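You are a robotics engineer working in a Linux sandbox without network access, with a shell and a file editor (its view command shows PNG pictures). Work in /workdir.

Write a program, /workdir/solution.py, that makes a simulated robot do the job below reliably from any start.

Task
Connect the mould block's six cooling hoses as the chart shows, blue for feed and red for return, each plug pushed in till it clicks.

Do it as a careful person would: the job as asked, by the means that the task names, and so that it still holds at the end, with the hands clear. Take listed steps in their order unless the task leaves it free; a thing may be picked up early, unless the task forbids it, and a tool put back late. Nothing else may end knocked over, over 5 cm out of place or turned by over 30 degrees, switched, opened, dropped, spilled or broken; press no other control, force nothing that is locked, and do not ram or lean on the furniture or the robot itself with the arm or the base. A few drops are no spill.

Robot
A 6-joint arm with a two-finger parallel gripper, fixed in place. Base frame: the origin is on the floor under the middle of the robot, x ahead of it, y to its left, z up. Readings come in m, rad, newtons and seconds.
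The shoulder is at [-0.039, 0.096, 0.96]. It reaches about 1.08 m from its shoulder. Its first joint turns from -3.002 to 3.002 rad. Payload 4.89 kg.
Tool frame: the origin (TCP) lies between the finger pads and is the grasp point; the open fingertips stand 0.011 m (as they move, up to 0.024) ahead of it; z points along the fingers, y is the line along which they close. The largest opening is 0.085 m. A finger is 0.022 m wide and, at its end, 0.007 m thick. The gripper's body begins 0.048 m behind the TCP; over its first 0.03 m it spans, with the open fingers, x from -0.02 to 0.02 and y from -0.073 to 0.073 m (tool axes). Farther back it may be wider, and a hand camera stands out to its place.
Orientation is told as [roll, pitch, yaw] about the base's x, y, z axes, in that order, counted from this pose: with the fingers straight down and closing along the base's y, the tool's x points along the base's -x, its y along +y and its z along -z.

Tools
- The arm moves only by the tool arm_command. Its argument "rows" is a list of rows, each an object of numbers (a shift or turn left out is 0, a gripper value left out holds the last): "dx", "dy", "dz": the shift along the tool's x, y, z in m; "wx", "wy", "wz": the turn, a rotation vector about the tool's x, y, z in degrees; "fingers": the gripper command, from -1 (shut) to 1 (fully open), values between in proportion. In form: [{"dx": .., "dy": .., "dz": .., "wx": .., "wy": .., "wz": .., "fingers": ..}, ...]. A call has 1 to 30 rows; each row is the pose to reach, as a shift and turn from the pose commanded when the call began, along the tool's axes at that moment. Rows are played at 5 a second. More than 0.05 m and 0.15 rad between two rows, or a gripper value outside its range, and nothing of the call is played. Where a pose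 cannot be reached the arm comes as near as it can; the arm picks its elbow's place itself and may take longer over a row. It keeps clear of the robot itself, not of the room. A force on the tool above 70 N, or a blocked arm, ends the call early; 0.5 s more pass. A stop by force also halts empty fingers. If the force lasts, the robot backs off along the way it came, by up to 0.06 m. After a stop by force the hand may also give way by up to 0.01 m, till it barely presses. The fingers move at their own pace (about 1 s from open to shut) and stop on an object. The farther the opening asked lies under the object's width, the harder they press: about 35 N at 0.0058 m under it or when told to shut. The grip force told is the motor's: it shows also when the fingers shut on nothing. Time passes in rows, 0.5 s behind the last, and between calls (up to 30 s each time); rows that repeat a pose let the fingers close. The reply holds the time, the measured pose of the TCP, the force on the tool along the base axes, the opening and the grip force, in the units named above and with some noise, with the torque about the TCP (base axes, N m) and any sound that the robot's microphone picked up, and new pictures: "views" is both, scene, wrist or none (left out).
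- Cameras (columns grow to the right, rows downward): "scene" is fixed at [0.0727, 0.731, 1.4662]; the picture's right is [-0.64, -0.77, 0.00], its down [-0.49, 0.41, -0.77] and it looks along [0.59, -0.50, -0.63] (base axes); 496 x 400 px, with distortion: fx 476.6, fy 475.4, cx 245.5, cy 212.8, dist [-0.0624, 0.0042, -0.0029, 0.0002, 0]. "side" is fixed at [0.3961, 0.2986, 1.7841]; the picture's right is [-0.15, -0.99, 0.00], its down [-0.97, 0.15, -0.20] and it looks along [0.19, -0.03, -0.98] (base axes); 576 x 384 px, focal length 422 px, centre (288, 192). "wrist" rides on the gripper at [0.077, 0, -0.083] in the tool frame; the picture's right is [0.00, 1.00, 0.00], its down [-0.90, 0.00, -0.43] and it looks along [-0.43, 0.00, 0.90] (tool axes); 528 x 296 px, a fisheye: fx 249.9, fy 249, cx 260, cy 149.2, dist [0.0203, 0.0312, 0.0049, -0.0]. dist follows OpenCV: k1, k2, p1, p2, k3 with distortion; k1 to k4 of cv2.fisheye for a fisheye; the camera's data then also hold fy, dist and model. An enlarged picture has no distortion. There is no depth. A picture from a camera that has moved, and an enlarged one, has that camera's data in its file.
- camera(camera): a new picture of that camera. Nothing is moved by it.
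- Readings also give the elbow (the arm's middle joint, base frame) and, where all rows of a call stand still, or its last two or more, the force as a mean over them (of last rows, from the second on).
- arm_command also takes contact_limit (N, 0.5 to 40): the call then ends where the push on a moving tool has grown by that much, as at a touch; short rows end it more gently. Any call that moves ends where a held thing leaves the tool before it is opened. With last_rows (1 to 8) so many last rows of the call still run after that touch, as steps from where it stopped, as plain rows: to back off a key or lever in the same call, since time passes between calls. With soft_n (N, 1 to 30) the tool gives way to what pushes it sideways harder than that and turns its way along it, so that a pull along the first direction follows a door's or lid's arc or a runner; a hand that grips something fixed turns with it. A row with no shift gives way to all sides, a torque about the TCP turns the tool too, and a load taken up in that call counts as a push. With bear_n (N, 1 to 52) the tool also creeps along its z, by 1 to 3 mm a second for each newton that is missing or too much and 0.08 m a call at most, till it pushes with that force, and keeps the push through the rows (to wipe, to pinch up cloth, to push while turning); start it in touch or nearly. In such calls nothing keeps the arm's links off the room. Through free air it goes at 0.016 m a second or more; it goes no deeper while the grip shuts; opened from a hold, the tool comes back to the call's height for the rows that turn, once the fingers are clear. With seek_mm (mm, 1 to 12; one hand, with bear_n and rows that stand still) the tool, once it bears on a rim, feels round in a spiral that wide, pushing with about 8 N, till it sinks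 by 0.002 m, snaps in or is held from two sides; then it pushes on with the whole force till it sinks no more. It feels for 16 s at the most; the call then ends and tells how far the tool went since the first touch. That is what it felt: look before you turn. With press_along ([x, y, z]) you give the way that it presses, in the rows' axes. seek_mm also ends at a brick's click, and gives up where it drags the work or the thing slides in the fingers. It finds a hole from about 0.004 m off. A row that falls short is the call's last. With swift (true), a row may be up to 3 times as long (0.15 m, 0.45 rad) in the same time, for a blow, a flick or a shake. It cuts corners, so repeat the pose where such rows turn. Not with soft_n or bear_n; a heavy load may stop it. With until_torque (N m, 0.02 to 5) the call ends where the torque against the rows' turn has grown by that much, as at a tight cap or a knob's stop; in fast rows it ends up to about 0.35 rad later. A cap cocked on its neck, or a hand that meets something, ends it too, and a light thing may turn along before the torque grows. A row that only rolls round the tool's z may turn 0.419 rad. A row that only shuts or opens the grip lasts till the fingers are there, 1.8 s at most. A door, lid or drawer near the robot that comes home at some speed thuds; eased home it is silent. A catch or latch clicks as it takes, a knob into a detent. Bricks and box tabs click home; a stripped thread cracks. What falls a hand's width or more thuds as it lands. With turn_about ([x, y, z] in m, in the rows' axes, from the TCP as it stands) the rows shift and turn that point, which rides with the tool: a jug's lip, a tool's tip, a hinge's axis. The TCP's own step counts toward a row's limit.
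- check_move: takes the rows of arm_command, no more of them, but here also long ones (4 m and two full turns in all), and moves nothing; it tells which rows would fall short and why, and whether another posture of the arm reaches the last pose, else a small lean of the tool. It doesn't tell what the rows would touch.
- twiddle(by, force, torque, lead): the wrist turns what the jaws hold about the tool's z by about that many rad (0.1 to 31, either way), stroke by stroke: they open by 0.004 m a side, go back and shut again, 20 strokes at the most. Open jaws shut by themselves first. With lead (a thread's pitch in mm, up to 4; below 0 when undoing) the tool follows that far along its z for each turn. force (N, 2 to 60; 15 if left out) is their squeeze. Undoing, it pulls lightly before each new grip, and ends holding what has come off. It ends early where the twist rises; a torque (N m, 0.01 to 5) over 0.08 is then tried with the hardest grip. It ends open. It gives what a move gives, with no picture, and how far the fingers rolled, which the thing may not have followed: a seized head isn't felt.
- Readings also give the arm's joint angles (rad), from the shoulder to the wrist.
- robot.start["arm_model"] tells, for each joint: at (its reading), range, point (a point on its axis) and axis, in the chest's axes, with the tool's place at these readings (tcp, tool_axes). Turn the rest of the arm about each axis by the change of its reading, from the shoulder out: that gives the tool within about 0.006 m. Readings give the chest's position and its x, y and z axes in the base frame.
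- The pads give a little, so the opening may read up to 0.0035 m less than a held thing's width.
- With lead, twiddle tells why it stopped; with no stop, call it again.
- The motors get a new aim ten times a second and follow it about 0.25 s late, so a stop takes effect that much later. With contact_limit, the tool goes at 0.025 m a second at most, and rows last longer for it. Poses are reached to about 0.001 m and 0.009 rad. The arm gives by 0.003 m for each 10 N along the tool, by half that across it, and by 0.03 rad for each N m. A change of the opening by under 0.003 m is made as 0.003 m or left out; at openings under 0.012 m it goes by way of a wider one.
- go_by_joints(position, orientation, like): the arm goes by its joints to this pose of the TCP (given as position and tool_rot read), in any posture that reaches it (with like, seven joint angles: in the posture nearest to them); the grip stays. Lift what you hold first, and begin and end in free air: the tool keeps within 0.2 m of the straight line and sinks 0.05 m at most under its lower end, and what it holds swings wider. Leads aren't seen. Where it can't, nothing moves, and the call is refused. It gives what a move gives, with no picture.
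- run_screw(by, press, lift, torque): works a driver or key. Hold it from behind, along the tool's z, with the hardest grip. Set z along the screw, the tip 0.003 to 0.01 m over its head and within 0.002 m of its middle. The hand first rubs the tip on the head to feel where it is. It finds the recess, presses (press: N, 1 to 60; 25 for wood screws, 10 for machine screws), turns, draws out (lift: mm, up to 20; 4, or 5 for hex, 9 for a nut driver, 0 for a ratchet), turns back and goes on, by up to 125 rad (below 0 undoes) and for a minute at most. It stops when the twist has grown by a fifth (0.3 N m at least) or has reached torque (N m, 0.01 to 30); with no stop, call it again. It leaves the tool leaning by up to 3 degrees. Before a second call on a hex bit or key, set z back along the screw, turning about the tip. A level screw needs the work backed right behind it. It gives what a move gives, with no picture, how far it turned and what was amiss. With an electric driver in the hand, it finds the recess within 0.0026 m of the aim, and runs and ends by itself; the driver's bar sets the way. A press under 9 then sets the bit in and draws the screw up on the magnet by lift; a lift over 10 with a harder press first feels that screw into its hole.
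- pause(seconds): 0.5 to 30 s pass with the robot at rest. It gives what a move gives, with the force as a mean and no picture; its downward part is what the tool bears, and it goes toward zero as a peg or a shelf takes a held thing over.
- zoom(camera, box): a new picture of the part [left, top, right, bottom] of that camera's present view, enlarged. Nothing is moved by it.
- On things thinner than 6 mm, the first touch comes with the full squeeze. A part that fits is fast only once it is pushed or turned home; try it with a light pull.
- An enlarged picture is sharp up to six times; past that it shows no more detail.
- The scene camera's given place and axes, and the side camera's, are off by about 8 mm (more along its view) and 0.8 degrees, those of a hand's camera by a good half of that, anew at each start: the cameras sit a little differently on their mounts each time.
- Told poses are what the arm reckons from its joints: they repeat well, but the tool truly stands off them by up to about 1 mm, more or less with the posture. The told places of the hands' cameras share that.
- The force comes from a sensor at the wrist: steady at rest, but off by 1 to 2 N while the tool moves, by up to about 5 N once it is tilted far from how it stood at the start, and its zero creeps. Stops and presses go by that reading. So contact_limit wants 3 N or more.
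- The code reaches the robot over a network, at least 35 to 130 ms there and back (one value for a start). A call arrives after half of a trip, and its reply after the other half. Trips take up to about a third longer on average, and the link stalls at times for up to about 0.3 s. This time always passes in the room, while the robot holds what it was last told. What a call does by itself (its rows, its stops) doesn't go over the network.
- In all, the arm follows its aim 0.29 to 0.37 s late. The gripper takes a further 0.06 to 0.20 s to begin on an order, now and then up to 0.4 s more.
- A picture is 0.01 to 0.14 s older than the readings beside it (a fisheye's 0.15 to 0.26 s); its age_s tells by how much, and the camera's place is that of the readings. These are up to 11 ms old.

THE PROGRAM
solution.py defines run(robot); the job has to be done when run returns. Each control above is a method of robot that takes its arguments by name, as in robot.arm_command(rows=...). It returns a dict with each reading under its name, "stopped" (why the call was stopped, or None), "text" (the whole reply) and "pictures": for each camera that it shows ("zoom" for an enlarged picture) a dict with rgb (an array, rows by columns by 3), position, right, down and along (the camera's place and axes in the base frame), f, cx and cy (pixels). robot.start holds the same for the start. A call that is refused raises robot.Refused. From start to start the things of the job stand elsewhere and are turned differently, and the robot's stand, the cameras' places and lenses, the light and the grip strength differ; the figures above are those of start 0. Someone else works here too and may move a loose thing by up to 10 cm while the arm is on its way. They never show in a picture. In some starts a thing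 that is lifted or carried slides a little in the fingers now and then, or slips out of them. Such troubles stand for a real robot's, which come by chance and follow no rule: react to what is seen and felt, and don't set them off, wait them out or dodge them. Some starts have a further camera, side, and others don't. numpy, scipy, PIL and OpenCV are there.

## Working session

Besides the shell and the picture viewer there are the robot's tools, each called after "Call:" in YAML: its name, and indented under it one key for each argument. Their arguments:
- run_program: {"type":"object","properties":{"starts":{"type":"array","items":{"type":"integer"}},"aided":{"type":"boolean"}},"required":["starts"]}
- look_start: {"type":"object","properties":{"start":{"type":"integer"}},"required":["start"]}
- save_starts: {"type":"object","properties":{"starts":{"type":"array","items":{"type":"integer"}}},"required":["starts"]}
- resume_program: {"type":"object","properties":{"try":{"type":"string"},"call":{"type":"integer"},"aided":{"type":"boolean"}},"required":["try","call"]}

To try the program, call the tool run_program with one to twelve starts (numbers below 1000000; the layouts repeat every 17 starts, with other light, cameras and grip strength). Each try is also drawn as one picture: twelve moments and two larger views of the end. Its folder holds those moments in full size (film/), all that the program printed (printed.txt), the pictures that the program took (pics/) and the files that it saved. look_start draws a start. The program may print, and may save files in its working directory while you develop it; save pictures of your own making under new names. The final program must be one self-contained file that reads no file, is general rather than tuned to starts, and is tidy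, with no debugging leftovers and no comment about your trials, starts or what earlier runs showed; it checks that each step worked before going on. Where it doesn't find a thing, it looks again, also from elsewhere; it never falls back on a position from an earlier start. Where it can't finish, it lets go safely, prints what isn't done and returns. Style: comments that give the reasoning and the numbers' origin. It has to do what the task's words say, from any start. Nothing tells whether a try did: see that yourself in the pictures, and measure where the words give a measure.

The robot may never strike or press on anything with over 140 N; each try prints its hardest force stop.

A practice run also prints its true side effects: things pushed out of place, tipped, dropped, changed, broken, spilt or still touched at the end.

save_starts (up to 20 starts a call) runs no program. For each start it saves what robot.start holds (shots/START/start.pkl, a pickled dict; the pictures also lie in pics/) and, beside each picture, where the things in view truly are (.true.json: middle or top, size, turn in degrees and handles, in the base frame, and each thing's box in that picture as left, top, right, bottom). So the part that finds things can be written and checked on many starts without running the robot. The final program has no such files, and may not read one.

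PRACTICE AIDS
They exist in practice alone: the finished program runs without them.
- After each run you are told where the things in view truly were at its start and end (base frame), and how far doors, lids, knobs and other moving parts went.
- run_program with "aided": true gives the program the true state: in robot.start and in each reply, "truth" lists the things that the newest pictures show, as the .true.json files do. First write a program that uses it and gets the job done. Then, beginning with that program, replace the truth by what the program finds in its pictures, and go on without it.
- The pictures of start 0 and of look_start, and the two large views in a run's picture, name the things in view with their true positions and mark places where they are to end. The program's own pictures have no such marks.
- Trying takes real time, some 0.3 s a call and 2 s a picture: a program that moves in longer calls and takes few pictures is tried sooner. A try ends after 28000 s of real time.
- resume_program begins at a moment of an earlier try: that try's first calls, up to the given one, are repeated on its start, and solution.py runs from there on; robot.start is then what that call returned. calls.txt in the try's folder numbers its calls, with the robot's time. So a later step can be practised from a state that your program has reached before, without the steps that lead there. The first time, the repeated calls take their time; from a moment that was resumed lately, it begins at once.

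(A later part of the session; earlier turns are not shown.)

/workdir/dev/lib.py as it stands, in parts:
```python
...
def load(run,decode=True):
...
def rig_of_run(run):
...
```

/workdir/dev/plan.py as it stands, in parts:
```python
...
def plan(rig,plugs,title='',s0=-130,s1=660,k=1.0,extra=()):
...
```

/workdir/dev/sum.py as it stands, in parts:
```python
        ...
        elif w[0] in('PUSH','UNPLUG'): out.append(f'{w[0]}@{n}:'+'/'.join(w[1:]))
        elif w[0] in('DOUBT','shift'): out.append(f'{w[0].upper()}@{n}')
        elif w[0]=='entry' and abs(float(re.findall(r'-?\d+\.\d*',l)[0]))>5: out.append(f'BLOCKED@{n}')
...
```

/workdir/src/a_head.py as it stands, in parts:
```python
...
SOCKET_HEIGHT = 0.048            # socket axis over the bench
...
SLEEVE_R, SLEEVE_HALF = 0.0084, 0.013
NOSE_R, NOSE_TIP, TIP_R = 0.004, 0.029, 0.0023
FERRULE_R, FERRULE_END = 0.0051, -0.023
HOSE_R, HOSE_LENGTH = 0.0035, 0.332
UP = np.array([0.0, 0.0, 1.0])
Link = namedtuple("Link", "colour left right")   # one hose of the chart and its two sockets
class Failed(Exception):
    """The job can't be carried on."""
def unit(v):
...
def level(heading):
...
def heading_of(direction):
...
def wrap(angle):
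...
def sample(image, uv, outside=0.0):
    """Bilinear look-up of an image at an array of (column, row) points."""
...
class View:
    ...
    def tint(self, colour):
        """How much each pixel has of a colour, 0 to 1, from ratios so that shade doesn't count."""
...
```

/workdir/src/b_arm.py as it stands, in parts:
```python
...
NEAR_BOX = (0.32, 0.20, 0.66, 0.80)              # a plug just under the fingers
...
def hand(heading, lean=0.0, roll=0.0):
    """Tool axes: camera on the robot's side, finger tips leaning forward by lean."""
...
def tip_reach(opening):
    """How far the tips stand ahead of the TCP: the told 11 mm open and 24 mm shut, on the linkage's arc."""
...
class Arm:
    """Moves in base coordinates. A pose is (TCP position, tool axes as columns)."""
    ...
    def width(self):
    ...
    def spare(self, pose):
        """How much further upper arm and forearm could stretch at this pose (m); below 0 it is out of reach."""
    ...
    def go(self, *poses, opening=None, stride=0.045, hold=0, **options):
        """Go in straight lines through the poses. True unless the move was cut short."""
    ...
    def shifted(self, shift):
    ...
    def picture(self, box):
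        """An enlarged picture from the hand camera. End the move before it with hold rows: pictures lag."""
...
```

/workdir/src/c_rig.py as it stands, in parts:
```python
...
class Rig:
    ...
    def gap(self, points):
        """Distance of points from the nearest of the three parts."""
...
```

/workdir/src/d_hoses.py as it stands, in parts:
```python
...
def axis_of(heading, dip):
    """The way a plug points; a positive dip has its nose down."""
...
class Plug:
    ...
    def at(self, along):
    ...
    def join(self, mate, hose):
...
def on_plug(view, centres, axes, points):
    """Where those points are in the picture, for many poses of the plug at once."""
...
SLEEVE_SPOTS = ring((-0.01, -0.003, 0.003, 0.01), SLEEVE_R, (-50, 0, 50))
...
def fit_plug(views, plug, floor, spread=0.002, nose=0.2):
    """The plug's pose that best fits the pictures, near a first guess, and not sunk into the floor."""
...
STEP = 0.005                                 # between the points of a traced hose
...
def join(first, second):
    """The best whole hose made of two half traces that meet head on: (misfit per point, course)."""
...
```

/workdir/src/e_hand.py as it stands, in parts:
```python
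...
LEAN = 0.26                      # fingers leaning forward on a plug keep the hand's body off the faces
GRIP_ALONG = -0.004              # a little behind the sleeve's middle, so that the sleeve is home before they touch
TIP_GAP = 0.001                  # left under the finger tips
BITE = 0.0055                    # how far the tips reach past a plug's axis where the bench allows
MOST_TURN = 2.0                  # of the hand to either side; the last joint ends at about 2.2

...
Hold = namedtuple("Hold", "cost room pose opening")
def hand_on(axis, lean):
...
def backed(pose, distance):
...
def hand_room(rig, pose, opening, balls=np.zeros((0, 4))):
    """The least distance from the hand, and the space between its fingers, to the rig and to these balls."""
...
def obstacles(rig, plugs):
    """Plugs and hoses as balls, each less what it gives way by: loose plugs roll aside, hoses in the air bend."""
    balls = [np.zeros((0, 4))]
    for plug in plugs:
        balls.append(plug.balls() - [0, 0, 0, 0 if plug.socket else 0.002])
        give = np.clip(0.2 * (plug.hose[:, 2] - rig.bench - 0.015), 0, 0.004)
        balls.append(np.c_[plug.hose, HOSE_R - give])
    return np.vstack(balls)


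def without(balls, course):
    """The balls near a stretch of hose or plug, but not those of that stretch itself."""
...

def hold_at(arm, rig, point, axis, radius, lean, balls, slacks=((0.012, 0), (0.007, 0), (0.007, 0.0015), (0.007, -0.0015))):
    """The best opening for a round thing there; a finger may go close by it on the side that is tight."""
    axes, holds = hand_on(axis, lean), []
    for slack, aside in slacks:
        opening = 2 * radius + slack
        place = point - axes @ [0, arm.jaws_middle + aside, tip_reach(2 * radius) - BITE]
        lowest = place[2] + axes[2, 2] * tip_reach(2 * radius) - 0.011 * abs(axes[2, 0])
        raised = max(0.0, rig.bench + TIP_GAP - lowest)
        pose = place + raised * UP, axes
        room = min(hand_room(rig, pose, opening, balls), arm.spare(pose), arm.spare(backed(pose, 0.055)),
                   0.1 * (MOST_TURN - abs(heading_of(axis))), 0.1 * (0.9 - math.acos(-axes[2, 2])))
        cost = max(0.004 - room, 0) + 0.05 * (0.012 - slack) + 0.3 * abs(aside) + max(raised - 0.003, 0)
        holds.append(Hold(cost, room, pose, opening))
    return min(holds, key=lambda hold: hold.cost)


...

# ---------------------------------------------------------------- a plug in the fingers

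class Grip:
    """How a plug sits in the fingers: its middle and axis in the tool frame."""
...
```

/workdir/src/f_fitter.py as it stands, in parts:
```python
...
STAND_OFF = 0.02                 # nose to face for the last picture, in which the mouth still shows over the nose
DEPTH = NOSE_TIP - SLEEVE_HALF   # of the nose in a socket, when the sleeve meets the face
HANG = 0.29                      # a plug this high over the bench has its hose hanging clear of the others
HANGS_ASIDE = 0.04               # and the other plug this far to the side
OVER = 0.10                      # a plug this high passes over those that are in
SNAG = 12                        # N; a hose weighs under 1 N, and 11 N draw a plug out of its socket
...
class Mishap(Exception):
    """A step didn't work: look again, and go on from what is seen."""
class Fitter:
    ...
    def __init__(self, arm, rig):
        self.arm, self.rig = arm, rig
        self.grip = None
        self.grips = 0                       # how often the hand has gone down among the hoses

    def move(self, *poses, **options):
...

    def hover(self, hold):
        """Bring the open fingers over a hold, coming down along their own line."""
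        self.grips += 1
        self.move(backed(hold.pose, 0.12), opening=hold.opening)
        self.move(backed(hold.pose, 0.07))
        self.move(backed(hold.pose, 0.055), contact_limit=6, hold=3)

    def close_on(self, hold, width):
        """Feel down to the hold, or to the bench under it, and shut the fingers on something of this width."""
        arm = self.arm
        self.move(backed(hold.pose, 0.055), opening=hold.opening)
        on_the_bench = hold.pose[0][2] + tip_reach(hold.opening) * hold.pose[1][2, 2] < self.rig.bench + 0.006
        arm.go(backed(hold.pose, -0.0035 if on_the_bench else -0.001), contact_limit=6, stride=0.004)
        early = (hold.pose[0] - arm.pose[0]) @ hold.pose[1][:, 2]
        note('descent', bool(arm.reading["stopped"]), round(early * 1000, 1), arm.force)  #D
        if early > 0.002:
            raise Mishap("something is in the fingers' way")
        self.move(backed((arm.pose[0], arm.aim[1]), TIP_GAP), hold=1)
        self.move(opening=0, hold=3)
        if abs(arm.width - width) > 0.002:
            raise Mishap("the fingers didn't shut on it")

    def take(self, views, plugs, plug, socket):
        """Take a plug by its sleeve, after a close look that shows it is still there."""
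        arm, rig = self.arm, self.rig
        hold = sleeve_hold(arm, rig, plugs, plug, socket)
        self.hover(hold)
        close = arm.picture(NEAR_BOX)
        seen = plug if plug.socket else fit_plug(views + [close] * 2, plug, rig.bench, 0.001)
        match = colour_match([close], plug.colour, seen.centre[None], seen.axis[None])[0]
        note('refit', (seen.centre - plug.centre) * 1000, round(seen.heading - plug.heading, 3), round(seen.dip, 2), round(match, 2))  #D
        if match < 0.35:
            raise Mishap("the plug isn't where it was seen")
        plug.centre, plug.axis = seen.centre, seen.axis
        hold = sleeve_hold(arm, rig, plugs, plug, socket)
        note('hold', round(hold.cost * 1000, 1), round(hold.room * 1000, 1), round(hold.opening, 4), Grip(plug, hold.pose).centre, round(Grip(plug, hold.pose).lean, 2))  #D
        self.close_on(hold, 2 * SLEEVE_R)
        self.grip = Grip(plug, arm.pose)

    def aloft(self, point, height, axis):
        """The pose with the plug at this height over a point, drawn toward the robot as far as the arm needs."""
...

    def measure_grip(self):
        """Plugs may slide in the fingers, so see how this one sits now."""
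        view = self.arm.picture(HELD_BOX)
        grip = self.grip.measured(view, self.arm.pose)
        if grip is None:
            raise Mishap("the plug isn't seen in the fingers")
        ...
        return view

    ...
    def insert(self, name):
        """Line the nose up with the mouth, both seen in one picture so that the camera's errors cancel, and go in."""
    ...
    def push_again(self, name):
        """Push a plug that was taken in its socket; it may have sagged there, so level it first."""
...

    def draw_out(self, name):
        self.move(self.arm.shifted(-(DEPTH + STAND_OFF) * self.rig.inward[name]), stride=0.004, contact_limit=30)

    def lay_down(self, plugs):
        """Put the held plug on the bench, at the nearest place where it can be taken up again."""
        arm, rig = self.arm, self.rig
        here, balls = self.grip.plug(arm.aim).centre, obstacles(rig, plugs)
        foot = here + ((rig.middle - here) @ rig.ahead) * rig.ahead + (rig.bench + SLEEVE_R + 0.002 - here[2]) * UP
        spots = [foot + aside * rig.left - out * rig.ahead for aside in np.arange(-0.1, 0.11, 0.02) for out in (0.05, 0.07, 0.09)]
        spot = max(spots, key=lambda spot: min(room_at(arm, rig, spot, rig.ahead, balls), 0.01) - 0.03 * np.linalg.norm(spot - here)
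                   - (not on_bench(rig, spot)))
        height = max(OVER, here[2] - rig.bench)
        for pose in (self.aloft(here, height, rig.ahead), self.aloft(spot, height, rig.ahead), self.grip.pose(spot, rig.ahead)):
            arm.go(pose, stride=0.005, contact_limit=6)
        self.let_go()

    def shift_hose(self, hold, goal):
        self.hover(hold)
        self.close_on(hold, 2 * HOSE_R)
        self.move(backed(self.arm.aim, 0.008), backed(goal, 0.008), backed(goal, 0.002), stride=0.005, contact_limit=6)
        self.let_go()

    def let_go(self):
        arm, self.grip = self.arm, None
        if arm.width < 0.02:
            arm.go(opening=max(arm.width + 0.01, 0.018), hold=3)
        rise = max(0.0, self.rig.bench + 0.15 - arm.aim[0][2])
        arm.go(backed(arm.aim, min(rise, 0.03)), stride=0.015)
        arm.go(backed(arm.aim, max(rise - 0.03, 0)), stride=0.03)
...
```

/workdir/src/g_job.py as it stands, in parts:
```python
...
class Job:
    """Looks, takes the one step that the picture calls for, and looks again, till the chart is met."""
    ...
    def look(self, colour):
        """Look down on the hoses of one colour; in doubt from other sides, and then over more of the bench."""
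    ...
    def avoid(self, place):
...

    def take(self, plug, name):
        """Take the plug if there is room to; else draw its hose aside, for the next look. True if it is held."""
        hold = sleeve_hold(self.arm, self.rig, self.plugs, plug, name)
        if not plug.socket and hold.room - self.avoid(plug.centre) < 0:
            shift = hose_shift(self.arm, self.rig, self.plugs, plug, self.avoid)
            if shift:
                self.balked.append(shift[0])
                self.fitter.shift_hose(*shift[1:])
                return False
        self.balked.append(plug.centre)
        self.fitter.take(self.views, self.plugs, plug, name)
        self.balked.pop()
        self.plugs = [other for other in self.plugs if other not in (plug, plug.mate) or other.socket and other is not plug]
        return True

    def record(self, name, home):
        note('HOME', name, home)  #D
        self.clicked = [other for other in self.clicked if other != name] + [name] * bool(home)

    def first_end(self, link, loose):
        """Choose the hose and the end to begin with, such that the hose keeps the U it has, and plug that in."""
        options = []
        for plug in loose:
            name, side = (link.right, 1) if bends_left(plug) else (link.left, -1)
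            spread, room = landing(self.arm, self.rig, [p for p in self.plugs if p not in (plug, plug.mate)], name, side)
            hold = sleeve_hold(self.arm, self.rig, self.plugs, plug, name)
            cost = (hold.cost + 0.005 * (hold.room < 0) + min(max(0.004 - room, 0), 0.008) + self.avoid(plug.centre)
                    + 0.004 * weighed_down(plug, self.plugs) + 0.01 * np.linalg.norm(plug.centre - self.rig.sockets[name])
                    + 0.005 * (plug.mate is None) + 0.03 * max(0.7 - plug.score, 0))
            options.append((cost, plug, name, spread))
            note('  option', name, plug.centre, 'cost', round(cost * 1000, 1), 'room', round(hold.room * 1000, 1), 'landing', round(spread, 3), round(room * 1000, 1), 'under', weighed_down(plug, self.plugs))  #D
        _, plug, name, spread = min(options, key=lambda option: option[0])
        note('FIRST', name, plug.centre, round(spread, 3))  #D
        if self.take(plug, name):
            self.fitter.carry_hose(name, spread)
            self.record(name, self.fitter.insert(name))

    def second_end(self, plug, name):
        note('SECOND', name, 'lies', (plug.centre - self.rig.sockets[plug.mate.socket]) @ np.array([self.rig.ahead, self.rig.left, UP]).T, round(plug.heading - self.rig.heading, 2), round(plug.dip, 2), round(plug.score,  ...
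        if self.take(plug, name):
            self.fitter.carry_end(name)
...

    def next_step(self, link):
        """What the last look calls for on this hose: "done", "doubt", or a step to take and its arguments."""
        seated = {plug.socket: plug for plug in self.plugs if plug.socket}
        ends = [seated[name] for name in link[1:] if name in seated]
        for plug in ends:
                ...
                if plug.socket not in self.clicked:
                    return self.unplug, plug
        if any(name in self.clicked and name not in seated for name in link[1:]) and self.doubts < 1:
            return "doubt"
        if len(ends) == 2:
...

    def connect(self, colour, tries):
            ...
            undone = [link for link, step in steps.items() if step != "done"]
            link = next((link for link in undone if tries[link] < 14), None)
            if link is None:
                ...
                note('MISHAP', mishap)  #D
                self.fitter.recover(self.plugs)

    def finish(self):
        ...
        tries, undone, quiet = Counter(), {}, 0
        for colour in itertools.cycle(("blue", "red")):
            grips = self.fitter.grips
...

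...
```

```bash
cd /workdir; cp -r src dev/src_013; python3 - <<'E'
p='/workdir/src/e_hand.py'; s=open(p).read()
s=s.replace("MOST_TURN = 2.0                  # of the hand to either side; the last joint ends at about 2.2",
"MOST_TURN = 2.2                  # of the hand to either side; over this bench the last joint ends at about 2.4\nSQUEEZE = -0.002                 # the least room at which a hold is still tried")
s=s.replace("give = np.clip(0.2 * (plug.hose[:, 2] - rig.bench - 0.015), 0, 0.004)","give = np.clip(0.2 * (plug.hose[:, 2] - rig.bench - 0.015), 0, 0.005)")
a=s.index("def hold_at("); b=s.index("# ---------------------------------------------------------------- a plug in the fingers")
s=s[:a]+'''# Ways to come down on a round thing: (slack of the opening, shift aside, roll). Where one side is tight,
# that side's finger goes close by the thing and the knuckle over it is tipped away.
WAYS = [(0.012, 0, 0), (0.007, 0, 0)] + [(0.007, side * 0.0015, side * roll) for side in (1, -1) for roll in (0, 0.09, 0.18)]


def hold_at(arm, rig, point, axis, radius, lean, balls, ways=WAYS):
    """The best of these ways to take a round thing there."""
    holds = []
    for slack, aside, roll in ways:
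        opening, axes = 2 * radius + slack, Rotation.from_rotvec(roll * axis).as_matrix() @ hand_on(axis, lean)
        place = point - axes @ [0, arm.jaws_middle + aside, tip_reach(2 * radius) - BITE]
        lowest = place[2] + axes[2, 2] * tip_reach(2 * radius) - abs(axes[2, :2]) @ [0.011, opening / 2 + 0.007]
        raised = max(0.0, rig.bench + TIP_GAP - lowest)
        pose = place + raised * UP, axes
        room = min(hand_room(rig, pose, opening, balls), arm.spare(pose), arm.spare(backed(pose, 0.055)),
                   0.1 * (MOST_TURN - abs(heading_of(axis))), 0.1 * (0.9 - math.acos(-axes[2, 2])))
        cost = max(0.004 - room, 0) + 0.05 * (0.012 - slack) + 0.3 * abs(aside) + 0.006 * abs(roll) + 2 * max(raised - 0.003, 0)
        holds.append(Hold(cost, room, pose, opening))
    return min(holds, key=lambda hold: hold.cost)


def sleeve_hold(arm, rig, plugs, plug, socket):
    """The best way to take a plug by its sleeve, at a lean with which the arm then reaches the socket."""
    balls = without(obstacles(rig, plugs), np.vstack([plug.at(np.arange(-0.024, 0.03, 0.002)), plug.hose[:5]]))
    holds = []
    for lean in (LEAN, 0.12, 0.4):
        axes = hand_on(rig.inward[socket], lean)
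        short = max(0.012 - arm.spare((rig.sockets[socket] - axes[:, 2] * 0.018, axes)), 0)
        for along in GRIP_ALONG + np.array([0, -0.004, -0.008, 0.003, 0.009, 0.014])[:3 if plug.socket else None]:
            hold = hold_at(arm, rig, plug.at(along), plug.axis, SLEEVE_R, lean, balls, WAYS[:2] if plug.socket else WAYS)
            # Held ahead of its middle, a plug needs a second grip to go home.
            awkward = 0.15 * abs(along - GRIP_ALONG) + 0.003 * (along > 0) + 0.005 * abs(lean - LEAN) + 0.3 * short
            holds.append(hold._replace(cost=hold.cost + awkward))
    return min(holds, key=lambda hold: hold.cost)


def hose_hold(arm, rig, plugs, plug, longest, avoid):
    """The best hold on a plug's hose within so much of it, and that piece of hose (told like a plug)."""
    balls, holds = obstacles(rig, plugs), []
    for k in range(6, min(round(longest / STEP), len(plug.hose) - 6)):
        axis = unit(plug.hose[k - 4] - plug.hose[k + 4])
        # A traced height is good to 3 mm, so reach that much deeper where the hose is off the bench.
        point = np.r_[plug.hose[k, :2], max(plug.hose[k, 2] - 0.003, rig.bench + HOSE_R)]
        piece = Plug(plug.colour, point, axis if axis @ rig.ahead > 0 else -axis)
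        hold = hold_at(arm, rig, point, piece.axis, HOSE_R, piece.dip + 0.05, without(balls, plug.hose[k - 5:k + 6]), WAYS[:1])
        bent = np.linalg.norm(plug.hose[k - 3] + plug.hose[k + 3] - 2 * plug.hose[k])
        holds.append((max(0.008 - hold.room, 0) + 0.4 * bent + 0.01 * k * STEP + 0.005 * abs(piece.dip) + avoid(point), hold, piece))
    return min(holds, key=lambda entry: entry[0])[1:]


def room_at(arm, rig, centre, axis, balls):
    """The room for the ordinary hold, if a plug lay there."""
    return hold_at(arm, rig, centre + GRIP_ALONG * axis, axis, SLEEVE_R, LEAN, balls, WAYS[1:2]).room


# ---------------------------------------------------------------- where things will come to lie

def seated(rig, name):
    plug = Plug("", rig.sockets[name] - SLEEVE_HALF * rig.inward[name], rig.inward[name])
    plug.socket, plug.hose = name, plug.at(np.arange(FERRULE_END, -0.08, -STEP))
    return plug


def arch(rig, link):
    """The two plugs of a hose as it will lie when connected: half an ellipse that sags by 18 mm."""
    left, right = seated(rig, link.left), seated(rig, link.right)
    span, turn = right.hose[0] - left.hose[0], np.linspace(0, math.pi, 70)[:, None]
    bulge = 0.45 * math.sqrt(max(HOSE_LENGTH**2 - span @ span, 0)) * rig.ahead + 0.018 * UP
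    left.join(right, left.hose[0] + span * (1 - np.cos(turn)) / 2 - bulge * np.sin(turn))
    return [left, right]


def landing(arm, rig, plugs, name, side):
    """How far to one side (1: left) of a socket the hose's free plug had best come to lie, and the room there.

    The hose springs back to its U, so the plug slides up to the face, turning outward the further it is
    set aside. Friction keeps it up to 0.11 m away.
    """
    balls = obstacles(rig, plugs + [seated(rig, name)])
    spreads = np.arange(0.03, 0.121, 0.005)
    foot = rig.sockets[name] + (SLEEVE_R - SOCKET_HEIGHT) * UP
    rooms = [room_at(arm, rig, foot + side * spread * rig.left - (0.032 + 0.8 * max(spread - 0.085, 0)) * rig.ahead,
                     level(rig.heading + side * 8 * (spread - 0.048)), balls) for spread in spreads]
    likely = np.convolve(np.minimum(rooms, 0.015), [0.15, 0.2, 0.3, 0.2, 0.15], "valid")       # it lands 10 mm off or so
    best = (likely - 0.02 * abs(spreads[2:-2] - 0.08)).argmax()
    return side * spreads[2 + best], likely[best]


def bends_left(plug):
    """Whether the hose, seen from behind the plug, comes round on its left."""
    steps = np.diff(plug.hose, axis=0)
    return np.cross(steps[:-1], steps[1:])[:, 2].sum() < 0


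def riders(plug, plugs):
    """For each place where a loose hose lies across this one: how much hose is left beyond it, and that hose's plug."""
    def heights(hose):                       # a hose is stiff, so one that lies on another is raised for 50 mm around
        return ndimage.gaussian_filter1d(hose[:, 2], 4)

    found = []
    for other in plugs:
        twice = other.mate in plugs[:plugs.index(other)]
        if other not in (plug, plug.mate) and not (twice or other.socket or other.mate and other.mate.socket):
            apart = cdist(plug.hose[:, :2], other.hose[:, :2])
            labels, count = ndimage.label(apart < STEP, np.ones((3, 3)))
            for mine, theirs in ndimage.minimum_position(apart, labels, range(1, count + 1)):
                if heights(other.hose)[theirs] > heights(plug.hose)[mine]:
                    found.append((HOSE_LENGTH - mine * STEP, other))
    return found


def outlook(arm, rig, hoses, links):
    """The least want of room in store for these loose hoses, if one is taken after each of the links is made."""
    if not hoses or len(links) < 2:
        return 0.0
    wants = []
    for count in range(1, min(len(hoses), len(links) - 1) + 1):
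        balls = obstacles(rig, [plug for link in links[:count] for plug in arch(rig, link)])
        wants.append([min(np.clip(0.008 - room_at(arm, rig, plug.centre, plug.axis, balls), 0, 0.012) for plug in hose)
                      for hose in hoses])
    return np.array(wants)[linear_sum_assignment(wants)].sum()


def on_bench(rig, points):
    """Whether these points are within the part of the bench that the hoses are laid out on."""
    out, along = (rig.middle - points) @ rig.ahead, (points - rig.middle) @ rig.left
    return bool(np.all((out < 0.29) & (abs(along) < 0.33) & (rig.gap(points) > 0.008)))


def free_place(arm, rig, others, plug, piece):
    """Where to set down a held piece of a hose, so that this plug of it lies free."""
    if plug.mate and plug.mate.socket:
        # The U of a hose that is in at one end stays open at a right angle, once its free leg lies on the bench.
        side, origin, body = 1 if bends_left(plug.mate) else -1, rig.sockets[plug.mate.socket], plug.hose[:24]
        spots = [(side * aside, out, side * turn) for aside, out, turn in
                 ((0.175, 0.16, 1.35), (0.15, 0.19, 1.57), (0.125, 0.215, 1.75), (0.1, 0.235, 1.9))]
    else:
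        origin, body = rig.middle, plug.hose
        spots = itertools.product(np.arange(-0.3, 0.31, 0.03), np.arange(0.1, 0.27, 0.025), np.linspace(-1.5, 1.5, 5))
    balls, places = obstacles(rig, others), []
    nearest = cKDTree(balls[:, :2])
    for aside, out, heading in spots:
        turn = wrap(rig.heading + heading - plug.heading)
        spin, centre = Rotation.from_rotvec(turn * UP).as_matrix(), origin + aside * rig.left - out * rig.ahead
        laid = centre + (np.vstack([piece.centre, plug.at(NOSE_TIP), body]) - plug.centre) @ spin.T
        laid[:, 2], centre[2] = rig.bench + (SLEEVE_R if piece is plug else HOSE_R), rig.bench + SLEEVE_R
        room = room_at(arm, rig, centre, level(rig.heading + heading), balls)
        crowded = (nearest.query(laid[:, :2])[0] < 0.02).mean()
        cost = (max(0.015 - room, 0) + 0.03 * crowded + 0.015 * np.linalg.norm(centre - plug.centre)
                + (not on_bench(rig, laid)) + (abs(piece.heading + turn) > MOST_TURN))
        places.append((cost, Plug(plug.colour, laid[0], level(piece.heading + turn))))
    note('place', *[(round(c * 1000, 1), (p.centre - piece.centre) * 1000, round(p.heading - piece.heading, 2)) for c, p in sorted(places, key=lambda e: e[0])[:1]])  #D
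    return min(places, key=lambda entry: entry[0])[1]


'''+s[b:]
open(p,'w').write(s)

p='/workdir/src/f_fitter.py'; s=open(p).read()
s=s.replace('''HANG = 0.29                      # a plug this high over the bench has its hose hanging clear of the others
HANGS_ASIDE = 0.04               # and the other plug this far to the side
''','''TILT = 0.4                       # a plug held nose up by this has its hose hanging under it, and more in reach
HANG = 0.345                     # that hose is 0.275 long, so from this height it passes over the others
HANGS_ASIDE = 0.062              # lowered, its other plug comes to lie this far to the side
''')
s=s.replace('''        self.grip = None
        self.grips = 0 ''','''        self.grip = None
        self.origin, self.height = None, OVER                    # where the held thing lay, and how high it is carried
        self.grips = 0 ''')
a=s.index("    def hover("); b=s.index("    def measure_grip(")
s=s[:a]+'''    def hover(self, hold):
        """Bring the open fingers over a hold, coming down along their own line."""
        self.grips += 1
        self.move(backed(hold.pose, 0.15), backed(hold.pose, 0.09), opening=hold.opening)
        self.move(backed(hold.pose, 0.055), contact_limit=6, hold=3)

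    def close_on(self, hold, thing, width):
        """Feel down to the hold, or to the bench under it, and shut the fingers on a thing of this width."""
        arm = self.arm
        self.move(backed(hold.pose, 0.055), opening=hold.opening, contact_limit=6)
        on_the_bench = hold.pose[0][2] + tip_reach(hold.opening) * hold.pose[1][2, 2] < self.rig.bench + 0.009
        for _ in range(2):                   # a hose that the knuckles brush gives way to a second push
            arm.go(backed(hold.pose, -0.0035 if on_the_bench else -0.001), contact_limit=6, stride=0.004)
            early = (hold.pose[0] - arm.pose[0]) @ hold.pose[1][:, 2]
            note('descent', bool(arm.reading["stopped"]), round(early * 1000, 1), arm.force)  #D
            if early < 0.002:
                break
        else:
            raise Mishap("something is in the fingers' way")
        self.move(backed((arm.pose[0], arm.aim[1]), TIP_GAP), hold=1)
        self.move(opening=0, hold=3)
        if abs(arm.width - width) > 0.002:
            raise Mishap("the fingers didn't shut on it")
        self.grip, self.origin, self.height = Grip(thing, arm.pose), thing, OVER

    def take(self, views, plugs, plug, socket):
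        """Take a plug by its sleeve, after a close look that shows it is still there."""
        arm, rig = self.arm, self.rig
        self.hover(sleeve_hold(arm, rig, plugs, plug, socket))
        close = arm.picture(NEAR_BOX)
        seen = plug if plug.socket else fit_plug(views + [close] * 2, plug, rig.bench, 0.001)
        match = sample(close.tint(plug.colour), on_plug(close, seen.centre[None], seen.axis[None], SLEEVE_SPOTS)).mean()
        note('refit', (seen.centre - plug.centre) * 1000, round(seen.heading - plug.heading, 3), round(seen.dip, 2), round(match, 2))  #D
        if match < 0.6:
            raise Mishap("the plug isn't where it was seen")
        plug.centre, plug.axis = seen.centre, seen.axis
        hold = sleeve_hold(arm, rig, plugs, plug, socket)
        note('hold', round(hold.cost * 1000, 1), round(hold.room * 1000, 1), round(hold.opening, 4), Grip(plug, hold.pose).centre, round(Grip(plug, hold.pose).lean, 2), 'roll', round(hold.pose[1][2, 1], 2))  #D
        self.close_on(hold, plug, 2 * SLEEVE_R)

    def take_hose(self, hold, piece):
        self.hover(hold)
        self.close_on(hold, piece, 2 * HOSE_R)

    def aloft(self, point, height, heading, tilt=0.0):
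        """The pose with the held thing at this height over a point, drawn toward the robot as far as the arm needs."""
        centre, axis = np.r_[point[:2], self.rig.bench + height], axis_of(heading, -tilt)
        while self.arm.spare(self.grip.pose(centre, axis)) < 0.008:
            centre = centre - 0.005 * level(heading_of(centre - self.arm.base))
        return self.grip.pose(centre, axis)

    def lift(self, height, tilt=0.0):
        held, self.height = self.grip.plug(self.arm.aim), height
        self.move(backed(self.arm.aim, 0.045), self.aloft(held.centre, height, held.heading, tilt), stride=0.005, contact_limit=SNAG)

    def before(self, name):
        return self.rig.sockets[name] - (STAND_OFF + NOSE_TIP) * self.rig.inward[name]

    def carry_hose(self, name, spread, ridden):
        """Carry a whole hose to a socket, setting its other plug down spread metres to the left on the way.

        That plug is lowered close to the face, inside the arches: set down outside, it would slide in under them.
        """
        inward, heading = self.rig.inward[name], heading_of(self.rig.inward[name])
        spot = self.rig.sockets[name] - 0.03 * inward + (spread - math.copysign(HANGS_ASIDE, spread)) * self.rig.left
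        self.lift(HANG, TILT)
        if ridden:                           # a hose that is hooked on has to slip off before this one moves on
            self.move(self.arm.shifted(-0.03 * inward + 0.11 * UP), stride=0.015, hold=5)
        self.move(self.aloft(spot, HANG, heading, TILT), stride=0.025, hold=7)       # let it swing out
        self.move(self.aloft(spot, 0.21, heading, TILT), self.aloft(spot, 0.14, heading, TILT / 2),
                  self.aloft(self.before(name), OVER, heading), stride=0.015)

    def carry_end(self, name):
        """Carry the free end of a hose whose other plug is in."""
        self.lift(OVER)
        self.move(self.aloft(self.before(name), OVER, heading_of(self.rig.inward[name])), stride=0.005, contact_limit=SNAG)

    def set_down(self, place, height):
        """Carry the held thing to a place at this height and lower it till it rests."""
        self.lift(height)
        self.move(self.aloft(place.centre, height, place.heading), stride=0.005 if height < HANG else 0.025, hold=3,
                  **({"contact_limit": SNAG} if height < HANG else {}))
        self.arm.go(self.grip.pose(place.centre + 0.002 * UP, place.axis), stride=0.005, contact_limit=6)
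        self.let_go()

'''+s[b:]
a=s.index("    def draw_out(")
s=s[:a]+'''    def draw_out(self, name):
        self.move(self.arm.shifted(-(DEPTH + STAND_OFF) * self.rig.inward[name]), stride=0.004, contact_limit=30)
        self.origin = Plug("", self.before(name) + (SLEEVE_R - SOCKET_HEIGHT) * UP, self.rig.inward[name])

    def let_go(self):
        """Open, and back the hand out along its own line. If a hose hooks on it, give slack, turn, and try again."""
        arm, self.grip = self.arm, None
        if arm.width < 0.02:
            arm.go(opening=max(arm.width + 0.008, 0.016), hold=3)
        for turn, limit in ((0.4, 8), (-0.8, 8), (0.8, 15), (-0.4, 15), (0.0, 35)):
            if arm.go(backed(arm.aim, max(0.0, self.rig.bench + 0.17 - arm.aim[0][2])), stride=0.005, contact_limit=limit):
                return
            slack = arm.aim[0] + 0.02 * unit(arm.force), Rotation.from_rotvec(turn * UP).as_matrix() @ arm.aim[1]
            arm.go(slack, stride=0.005, contact_limit=limit)
        raise Failed("a hose is caught on the hand")

    def recover(self):
        """After a mishap: leave a plug that is in a socket there, lay anything else back, and lift the hand clear."""
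        arm = self.arm
        if self.grip and arm.width > HOSE_R and self.rig.gap(self.grip.plug(arm.pose).at(NOSE_TIP)) > -0.006:
            held = self.grip.plug(arm.aim)
            away = np.linalg.norm((held.centre - self.origin.centre)[:2]) > 0.04
            if self.rig.gap(held.at(NOSE_TIP)) < 0.01:
                arm.go(arm.shifted(-STAND_OFF * held.axis), stride=0.005, contact_limit=SNAG)
            way = [self.aloft(point.centre, self.height, point.heading) for point in (self.grip.plug(arm.aim), self.origin)] * away
            arm.go(*way, self.grip.pose(self.origin.centre + 0.002 * UP, self.origin.axis), stride=0.005, contact_limit=8)
        self.let_go()
'''
open(p,'w').write(s)

p='/workdir/src/g_job.py'; s=open(p).read()
a=s.index("    def take(self, plug, name):"); b=s.index("    def next_step(")
s=s[:a]+'''    def take(self, plug, name):
        """Take the plug if there is room to; else lay it where there is, for the next look. True if it is held."""
        if not plug.socket and sleeve_hold(self.arm, self.rig, self.plugs, plug, name).room - self.avoid(plug.centre) < SQUEEZE:
            self.move_aside(plug)
            return False
        self.balked.append(plug.centre)
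        self.fitter.take(self.views, self.plugs, plug, name)
        self.balked.pop()
        return True

    def move_aside(self, plug):
        """Lay a plug where it can be taken: out of its socket by its sleeve, from anywhere else by its hose."""
        note('ASIDE', plug.socket, plug.centre)  #D
        tethered = plug.mate and plug.mate.socket
        if plug.socket:
            self.take(plug, plug.socket)
            self.pushes[plug.socket] = 0
            self.record(plug.socket, False)
            self.fitter.draw_out(plug.socket)
            piece = plug
        else:
            hold, piece = hose_hold(self.arm, self.rig, self.plugs, plug, HOSE_LENGTH * (0.42 if tethered else 1), self.avoid)
            note('hose hold', round(hold.room * 1000, 1), round(np.linalg.norm(piece.centre - plug.centre), 3), piece.centre, round(piece.dip, 2))  #D
            self.balked.append(piece.centre)
            self.fitter.take_hose(hold, piece)
        others = [other for other in self.plugs if other not in (plug, plug.mate)]
        coming = [end for link in self.links if not tethered for end in arch(self.rig, link)]
        self.fitter.set_down(free_place(self.arm, self.rig, others + coming + [seated(self.rig, self.links[0].left)], plug, piece),
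                             OVER + 0.02 if tethered else HANG)

    def record(self, name, home):
        note('HOME', name, home)  #D
        self.clicked = [other for other in self.clicked if other != name] + [name] * bool(home)

    def first_end(self, link, loose):
        """Choose the hose and the end to begin with, such that the hose keeps the U it has, and plug that in."""
        arm, rig, options = self.arm, self.rig, []
        links = [link] + [other for other in self.links if other.colour == link.colour and other != link
                          and other.left not in self.clicked and other.right not in self.clicked]
        for plug in loose:
            name, side = (link.right, 1) if bends_left(plug) else (link.left, -1)
            others = [other for other in self.plugs if other not in (plug, plug.mate)]
            spread, room = landing(arm, rig, others, name, side)
            hold = sleeve_hold(arm, rig, self.plugs, plug, name)
            later = [[other, other.mate or other] for k, other in enumerate(loose) if other in others and other.mate not in loose[:k]]
            # A hose that lies across this one has to slide off its far end, so the less way it has to go the better.
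            ridden = max((0.004 + 0.05 * left for left, _ in riders(plug, self.plugs)), default=0)
            cost = (hold.cost + 0.006 * (hold.room < SQUEEZE) + np.clip(0.006 - room, 0, 0.01) + self.avoid(plug.centre)
                    + ridden + 0.7 * outlook(arm, rig, later, links) + 0.005 * (plug.mate is None) + 0.03 * max(0.7 - plug.score, 0))
            options.append((cost, plug, name, spread, ridden))
            note('  option', name, plug.centre, 'cost', round(cost * 1000, 1), 'room', round(hold.room * 1000, 1), 'landing', round(spread, 3), round(room * 1000, 1), 'ridden', round(ridden * 1000, 1), 'outlook', round(1000 * outlook(arm, rig, later, links), 1))  #D
        _, plug, name, spread, ridden = min(options, key=lambda option: option[0])
        note('FIRST', name, plug.centre, round(spread, 3))  #D
        if self.take(plug, name):
            self.fitter.carry_hose(name, spread, ridden)
            self.record(name, self.fitter.insert(name))

    def second_end(self, plug, name):
        note('SECOND', name, 'lies', (plug.centre - self.rig.sockets[plug.mate.socket]) @ np.array([self.rig.ahead, self.rig.left, UP]).T, round(plug.heading - self.rig.heading, 2), round(plug.dip, 2), round(plug.score, 2))  #D
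        if self.take(plug, name):
            self.fitter.carry_end(name)
            self.record(name, self.fitter.insert(name))

    def push_in(self, plug):
        note('PUSH', plug.socket, round(plug.proud * 1000, 1))  #D
        self.pushes[plug.socket] += 1
        self.take(plug, plug.socket)
        self.record(plug.socket, self.fitter.push_again(plug.socket))

'''+s[b:]
s=s.replace("self.unplug","self.move_aside").replace("self.fitter.recover(self.plugs)","self.fitter.recover()")
s=s.replace('''        seated = {plug.socket: plug for plug in self.plugs if plug.socket}
        ends = [seated[name] for name in link[1:] if name in seated]''','''        filled = {plug.socket: plug for plug in self.plugs if plug.socket}
        ends = [filled[name] for name in link[1:] if name in filled]''').replace("name not in seated for","name not in filled for")
s=s.replace('itertools.cycle(("blue", "red"))','itertools.cycle(("red", "blue"))').replace("tries[link] < 14","tries[link] < 10")
open(p,'w').write(s)
E
sed -i "s/elif w\[0\] in('DOUBT','shift')/elif w[0] in('DOUBT','shift','ASIDE')/" dev/sum.py
cat > dev/t_plan.py <<'E'
"""first choices on the stored looks of the 010 layouts, and reach at the landing"""
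exec(open('/workdir/dev/plan.py').read().split("if __name__")[0])
LINKS = [Link("blue", *p) for p in ("1B", "2C", "3A")] + [Link("red", *p) for p in ("D6", "E4", "F5")]
D={}
for f in glob.glob('/tmp/over_*.pkl'): D.update(pickle.load(open(f,'rb')))
class Stop(Exception): pass
for run in sorted({k[0] for k in D},key=lambda r:int(r.split('start')[1])):
    rig,trim=rig_of_run(run); s=load(run)[0][3]
    class R: start=s
    arm=Arm(R); job=Job(arm,rig,LINKS); f=job.fitter
    f.grip=Grip(Plug('',np.zeros(3),level(0)),(np.array([-0.01,0,0.018]),hand(0,0.26)))
    short=[round(1000*np.linalg.norm((f.grip.plug(f.aloft(rig.sockets[n]-0.03*rig.ahead,HANG,rig.heading,TILT)).centre-rig.sockets[n]+0.03*rig.ahead)[:2])) for n in '12AC6']
    print(run,'pulled in',short)
    for colour in ('red','blue'):
        best=max([D[run,n] for n in (23,29,35)],key=lambda P:sum(d['colour']==colour and d['mate'] is not None and d['centre'][2]<rig.bench+0.04 for d in P)-0.1*len(P))
        ps=[Plug(d['colour'],d['centre'],d['axis'],d['score']) for d in best]
        for p,d in zip(ps,best): p.socket,p.hose,p.mate=d['socket'],d['hose'],None if d['mate'] is None else ps[d['mate']]
        job.plugs=ps; link=[l for l in job.links if l.colour==colour][0]; rec=[]
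        note=lambda *a: rec.append(a)
        def take(*a): raise Stop
        job.take=take; t0=time.time()
        try: job.first_end(link,[p for p in ps if p.colour==colour and p.mate])
        except Stop: pass
        o=sorted([a for a in rec if a[0]=='  option'],key=lambda a:a[4])
        print('  ',colour,f'{time.time()-t0:.1f}s',' | '.join(f"{a[1]} s{round(-1000*(a[2]-rig.sockets['1'])@rig.left)} c{a[4]} room{a[6]:.0f} land{a[8]*1000:.0f}/{a[9]:.0f} rid{a[11]:.0f} out{a[13]:.0f}" for a in o[:3]))
E
python3 dev/t_plan.py
```

```text
010_start0 pulled in [0, 0, 0, 0, 0]
   red 0.6s 6 s594 c8.4 room17 land75/10 rid0 out12 | D s283 c8.4 room16 land-80/15 rid8 out0 | D s544 c8.4 room17 land-100/8 rid0 out12
   blue 0.6s 1 s89 c0.0 room17 land-80/15 rid0 out0 | B s137 c0.0 room14 land105/15 rid0 out0 | 1 s185 c1.1 room17 land-60/5 rid0 out0
010_start2 pulled in [0, 0, 0, 0, 0]
   red 0.6s D s392 c5.4 room17 land-110/15 rid0 out8 | 6 s439 c5.4 room17 land80/15 rid0 out8 | 6 s542 c8.4 room17 land75/14 rid0 out12
   blue 0.6s 1 s96 c8.4 room17 land-80/15 rid0 out12 | B s146 c8.4 room17 land80/14 rid0 out12 | 1 s179 c15.8 room4 land-80/15 rid7 out12
010_start3 pulled in [0, 0, 0, 0, 0]
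   red 0.6s D s420 c7.2 room-1 land-80/15 rid0 out0 | D s284 c8.4 room12 land-80/15 rid0 out12 | 6 s401 c15.7 room-0 land110/-6 rid0 out0
   blue 1.4s B s177 c15.6 room1 land85/-15 rid0 out0 | B s89 c23.1 room7 land85/-15 rid13 out0 | 1 s174 c33.0 room-14 land-40/-2 rid0 out0
010_start4 pulled in [0, 0, 0, 0, 0]
   red 0.6s 6 s450 c4.5 room17 land80/15 rid0 out6 | 6 s348 c11.9 room17 land85/-0 rid6 out0 | 6 s554 c14.4 room17 land85/-0 rid0 out12
   blue 0.6s 1 s63 c0.0 room22 land-80/15 rid0 out0 | B s118 c0.0 room22 land80/15 rid0 out0 | 1 s192 c0.0 room17 land-85/12 rid0 out0
010_start6 pulled in [0, 0, 0, 0, 0]
   red 0.6s D s285 c1.7 room6 land-65/4 rid0 out0 | 6 s333 c5.9 room17 land45/0 rid0 out0 | 6 s541 c19.5 room-0 land45/0 rid9 out0
   blue 0.6s 1 s213 c0.0 room10 land-80/15 rid0 out0 | B s254 c0.0 room10 land75/13 rid0 out0 | B s38 c4.7 room17 land75/13 rid0 out7
010_start7 pulled in [0, 0, 0, 0, 0]
   red 0.6s D s288 c1.3 room6 land-65/7 rid0 out0 | 6 s438 c5.6 room17 land80/15 rid0 out8 | D s388 c5.6 room17 land-80/15 rid0 out8
   blue 0.7s 1 s-13 c5.3 room17 land-55/2 rid0 out1 | B s36 c11.0 room17 land80/-6 rid0 out1 | 1 s229 c13.3 room0 land-55/2 rid0 out3
010_start8 pulled in [0, 0, 0, 0, 0]
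   red 0.7s D s286 c0.0 room15 land-70/11 rid0 out0 | D s469 c0.2 room17 land-70/11 rid0 out0 | D s397 c0.2 room17 land-80/15 rid0 out0
   blue 0.6s B s235 c4.0 room16 land70/10 rid0 out6 | 1 s4 c5.0 room5 land-80/2 rid0 out0 | 1 s186 c7.5 room17 land-80/2 rid0 out6
010_start9 pulled in [0, 0, 0, 0, 0]
   red 0.7s D s517 c0.0 room17 land-80/15 rid0 out0 | 6 s439 c0.0 room17 land80/15 rid0 out0 | 6 s332 c0.0 room17 land70/6 rid0 out0
   blue 0.7s 1 s-28 c0.0 room17 land-80/15 rid0 out0 | 1 s196 c0.0 room18 land-80/15 rid0 out0 | B s246 c0.0 room13 land80/15 rid0 out0
010_start10 pulled in [0, 0, 0, 0, 0]
   red 0.6s 6 s330 c0.0 room17 land80/15 rid0 out0 | D s280 c0.0 room6 land-80/15 rid0 out0 | 6 s424 c3.0 room17 land80/15 rid0 out4
   blue 0.7s B s12 c0.0 room17 land110/14 rid0 out0 | 1 s-38 c0.0 room17 land-80/15 rid0 out0 | B s184 c0.0 room17 land80/15 rid0 out0
010_start11 pulled in [0, 0, 0, 0, 0]
   red 0.7s D s500 c0.0 room17 land-70/10 rid0 out0 | D s281 c4.3 room5 land-70/10 rid0 out6 | 6 s439 c4.3 room17 land80/15 rid0 out6
   blue 0.6s B s139 c0.0 room17 land110/15 rid0 out0 | 1 s91 c0.0 room14 land-80/15 rid0 out0 | 1 s197 c0.0 room17 land-80/15 rid0 out0
010_start13 pulled in [0, 0, 0, 0, 0]
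   red 0.7s 6 s436 c5.8 room17 land80/15 rid0 out8 | D s386 c5.8 room17 land-100/15 rid0 out8 | D s280 c8.4 room17 land-80/15 rid0 out12
   blue 0.7s 1 s-39 c8.4 room17 land-80/15 rid0 out12 | B s10 c8.4 room17 land105/15 rid0 out12 | B s132 c18.6 room13 land105/15 rid19 out0
010_start15 pulled in [0, 0, 0, 0, 0]
   red 0.7s D s416 c4.3 room5 land-110/15 rid0 out5 | 6 s448 c4.3 room4 land80/15 rid0 out5 | 6 s335 c8.4 room17 land80/15 rid0 out12
   blue 0.7s B s233 c0.0 room16 land75/14 rid0 out0 | 1 s186 c2.5 room17 land-110/4 rid0 out0 | 1 s22 c11.0 room17 land-80/15 rid10 out0
```

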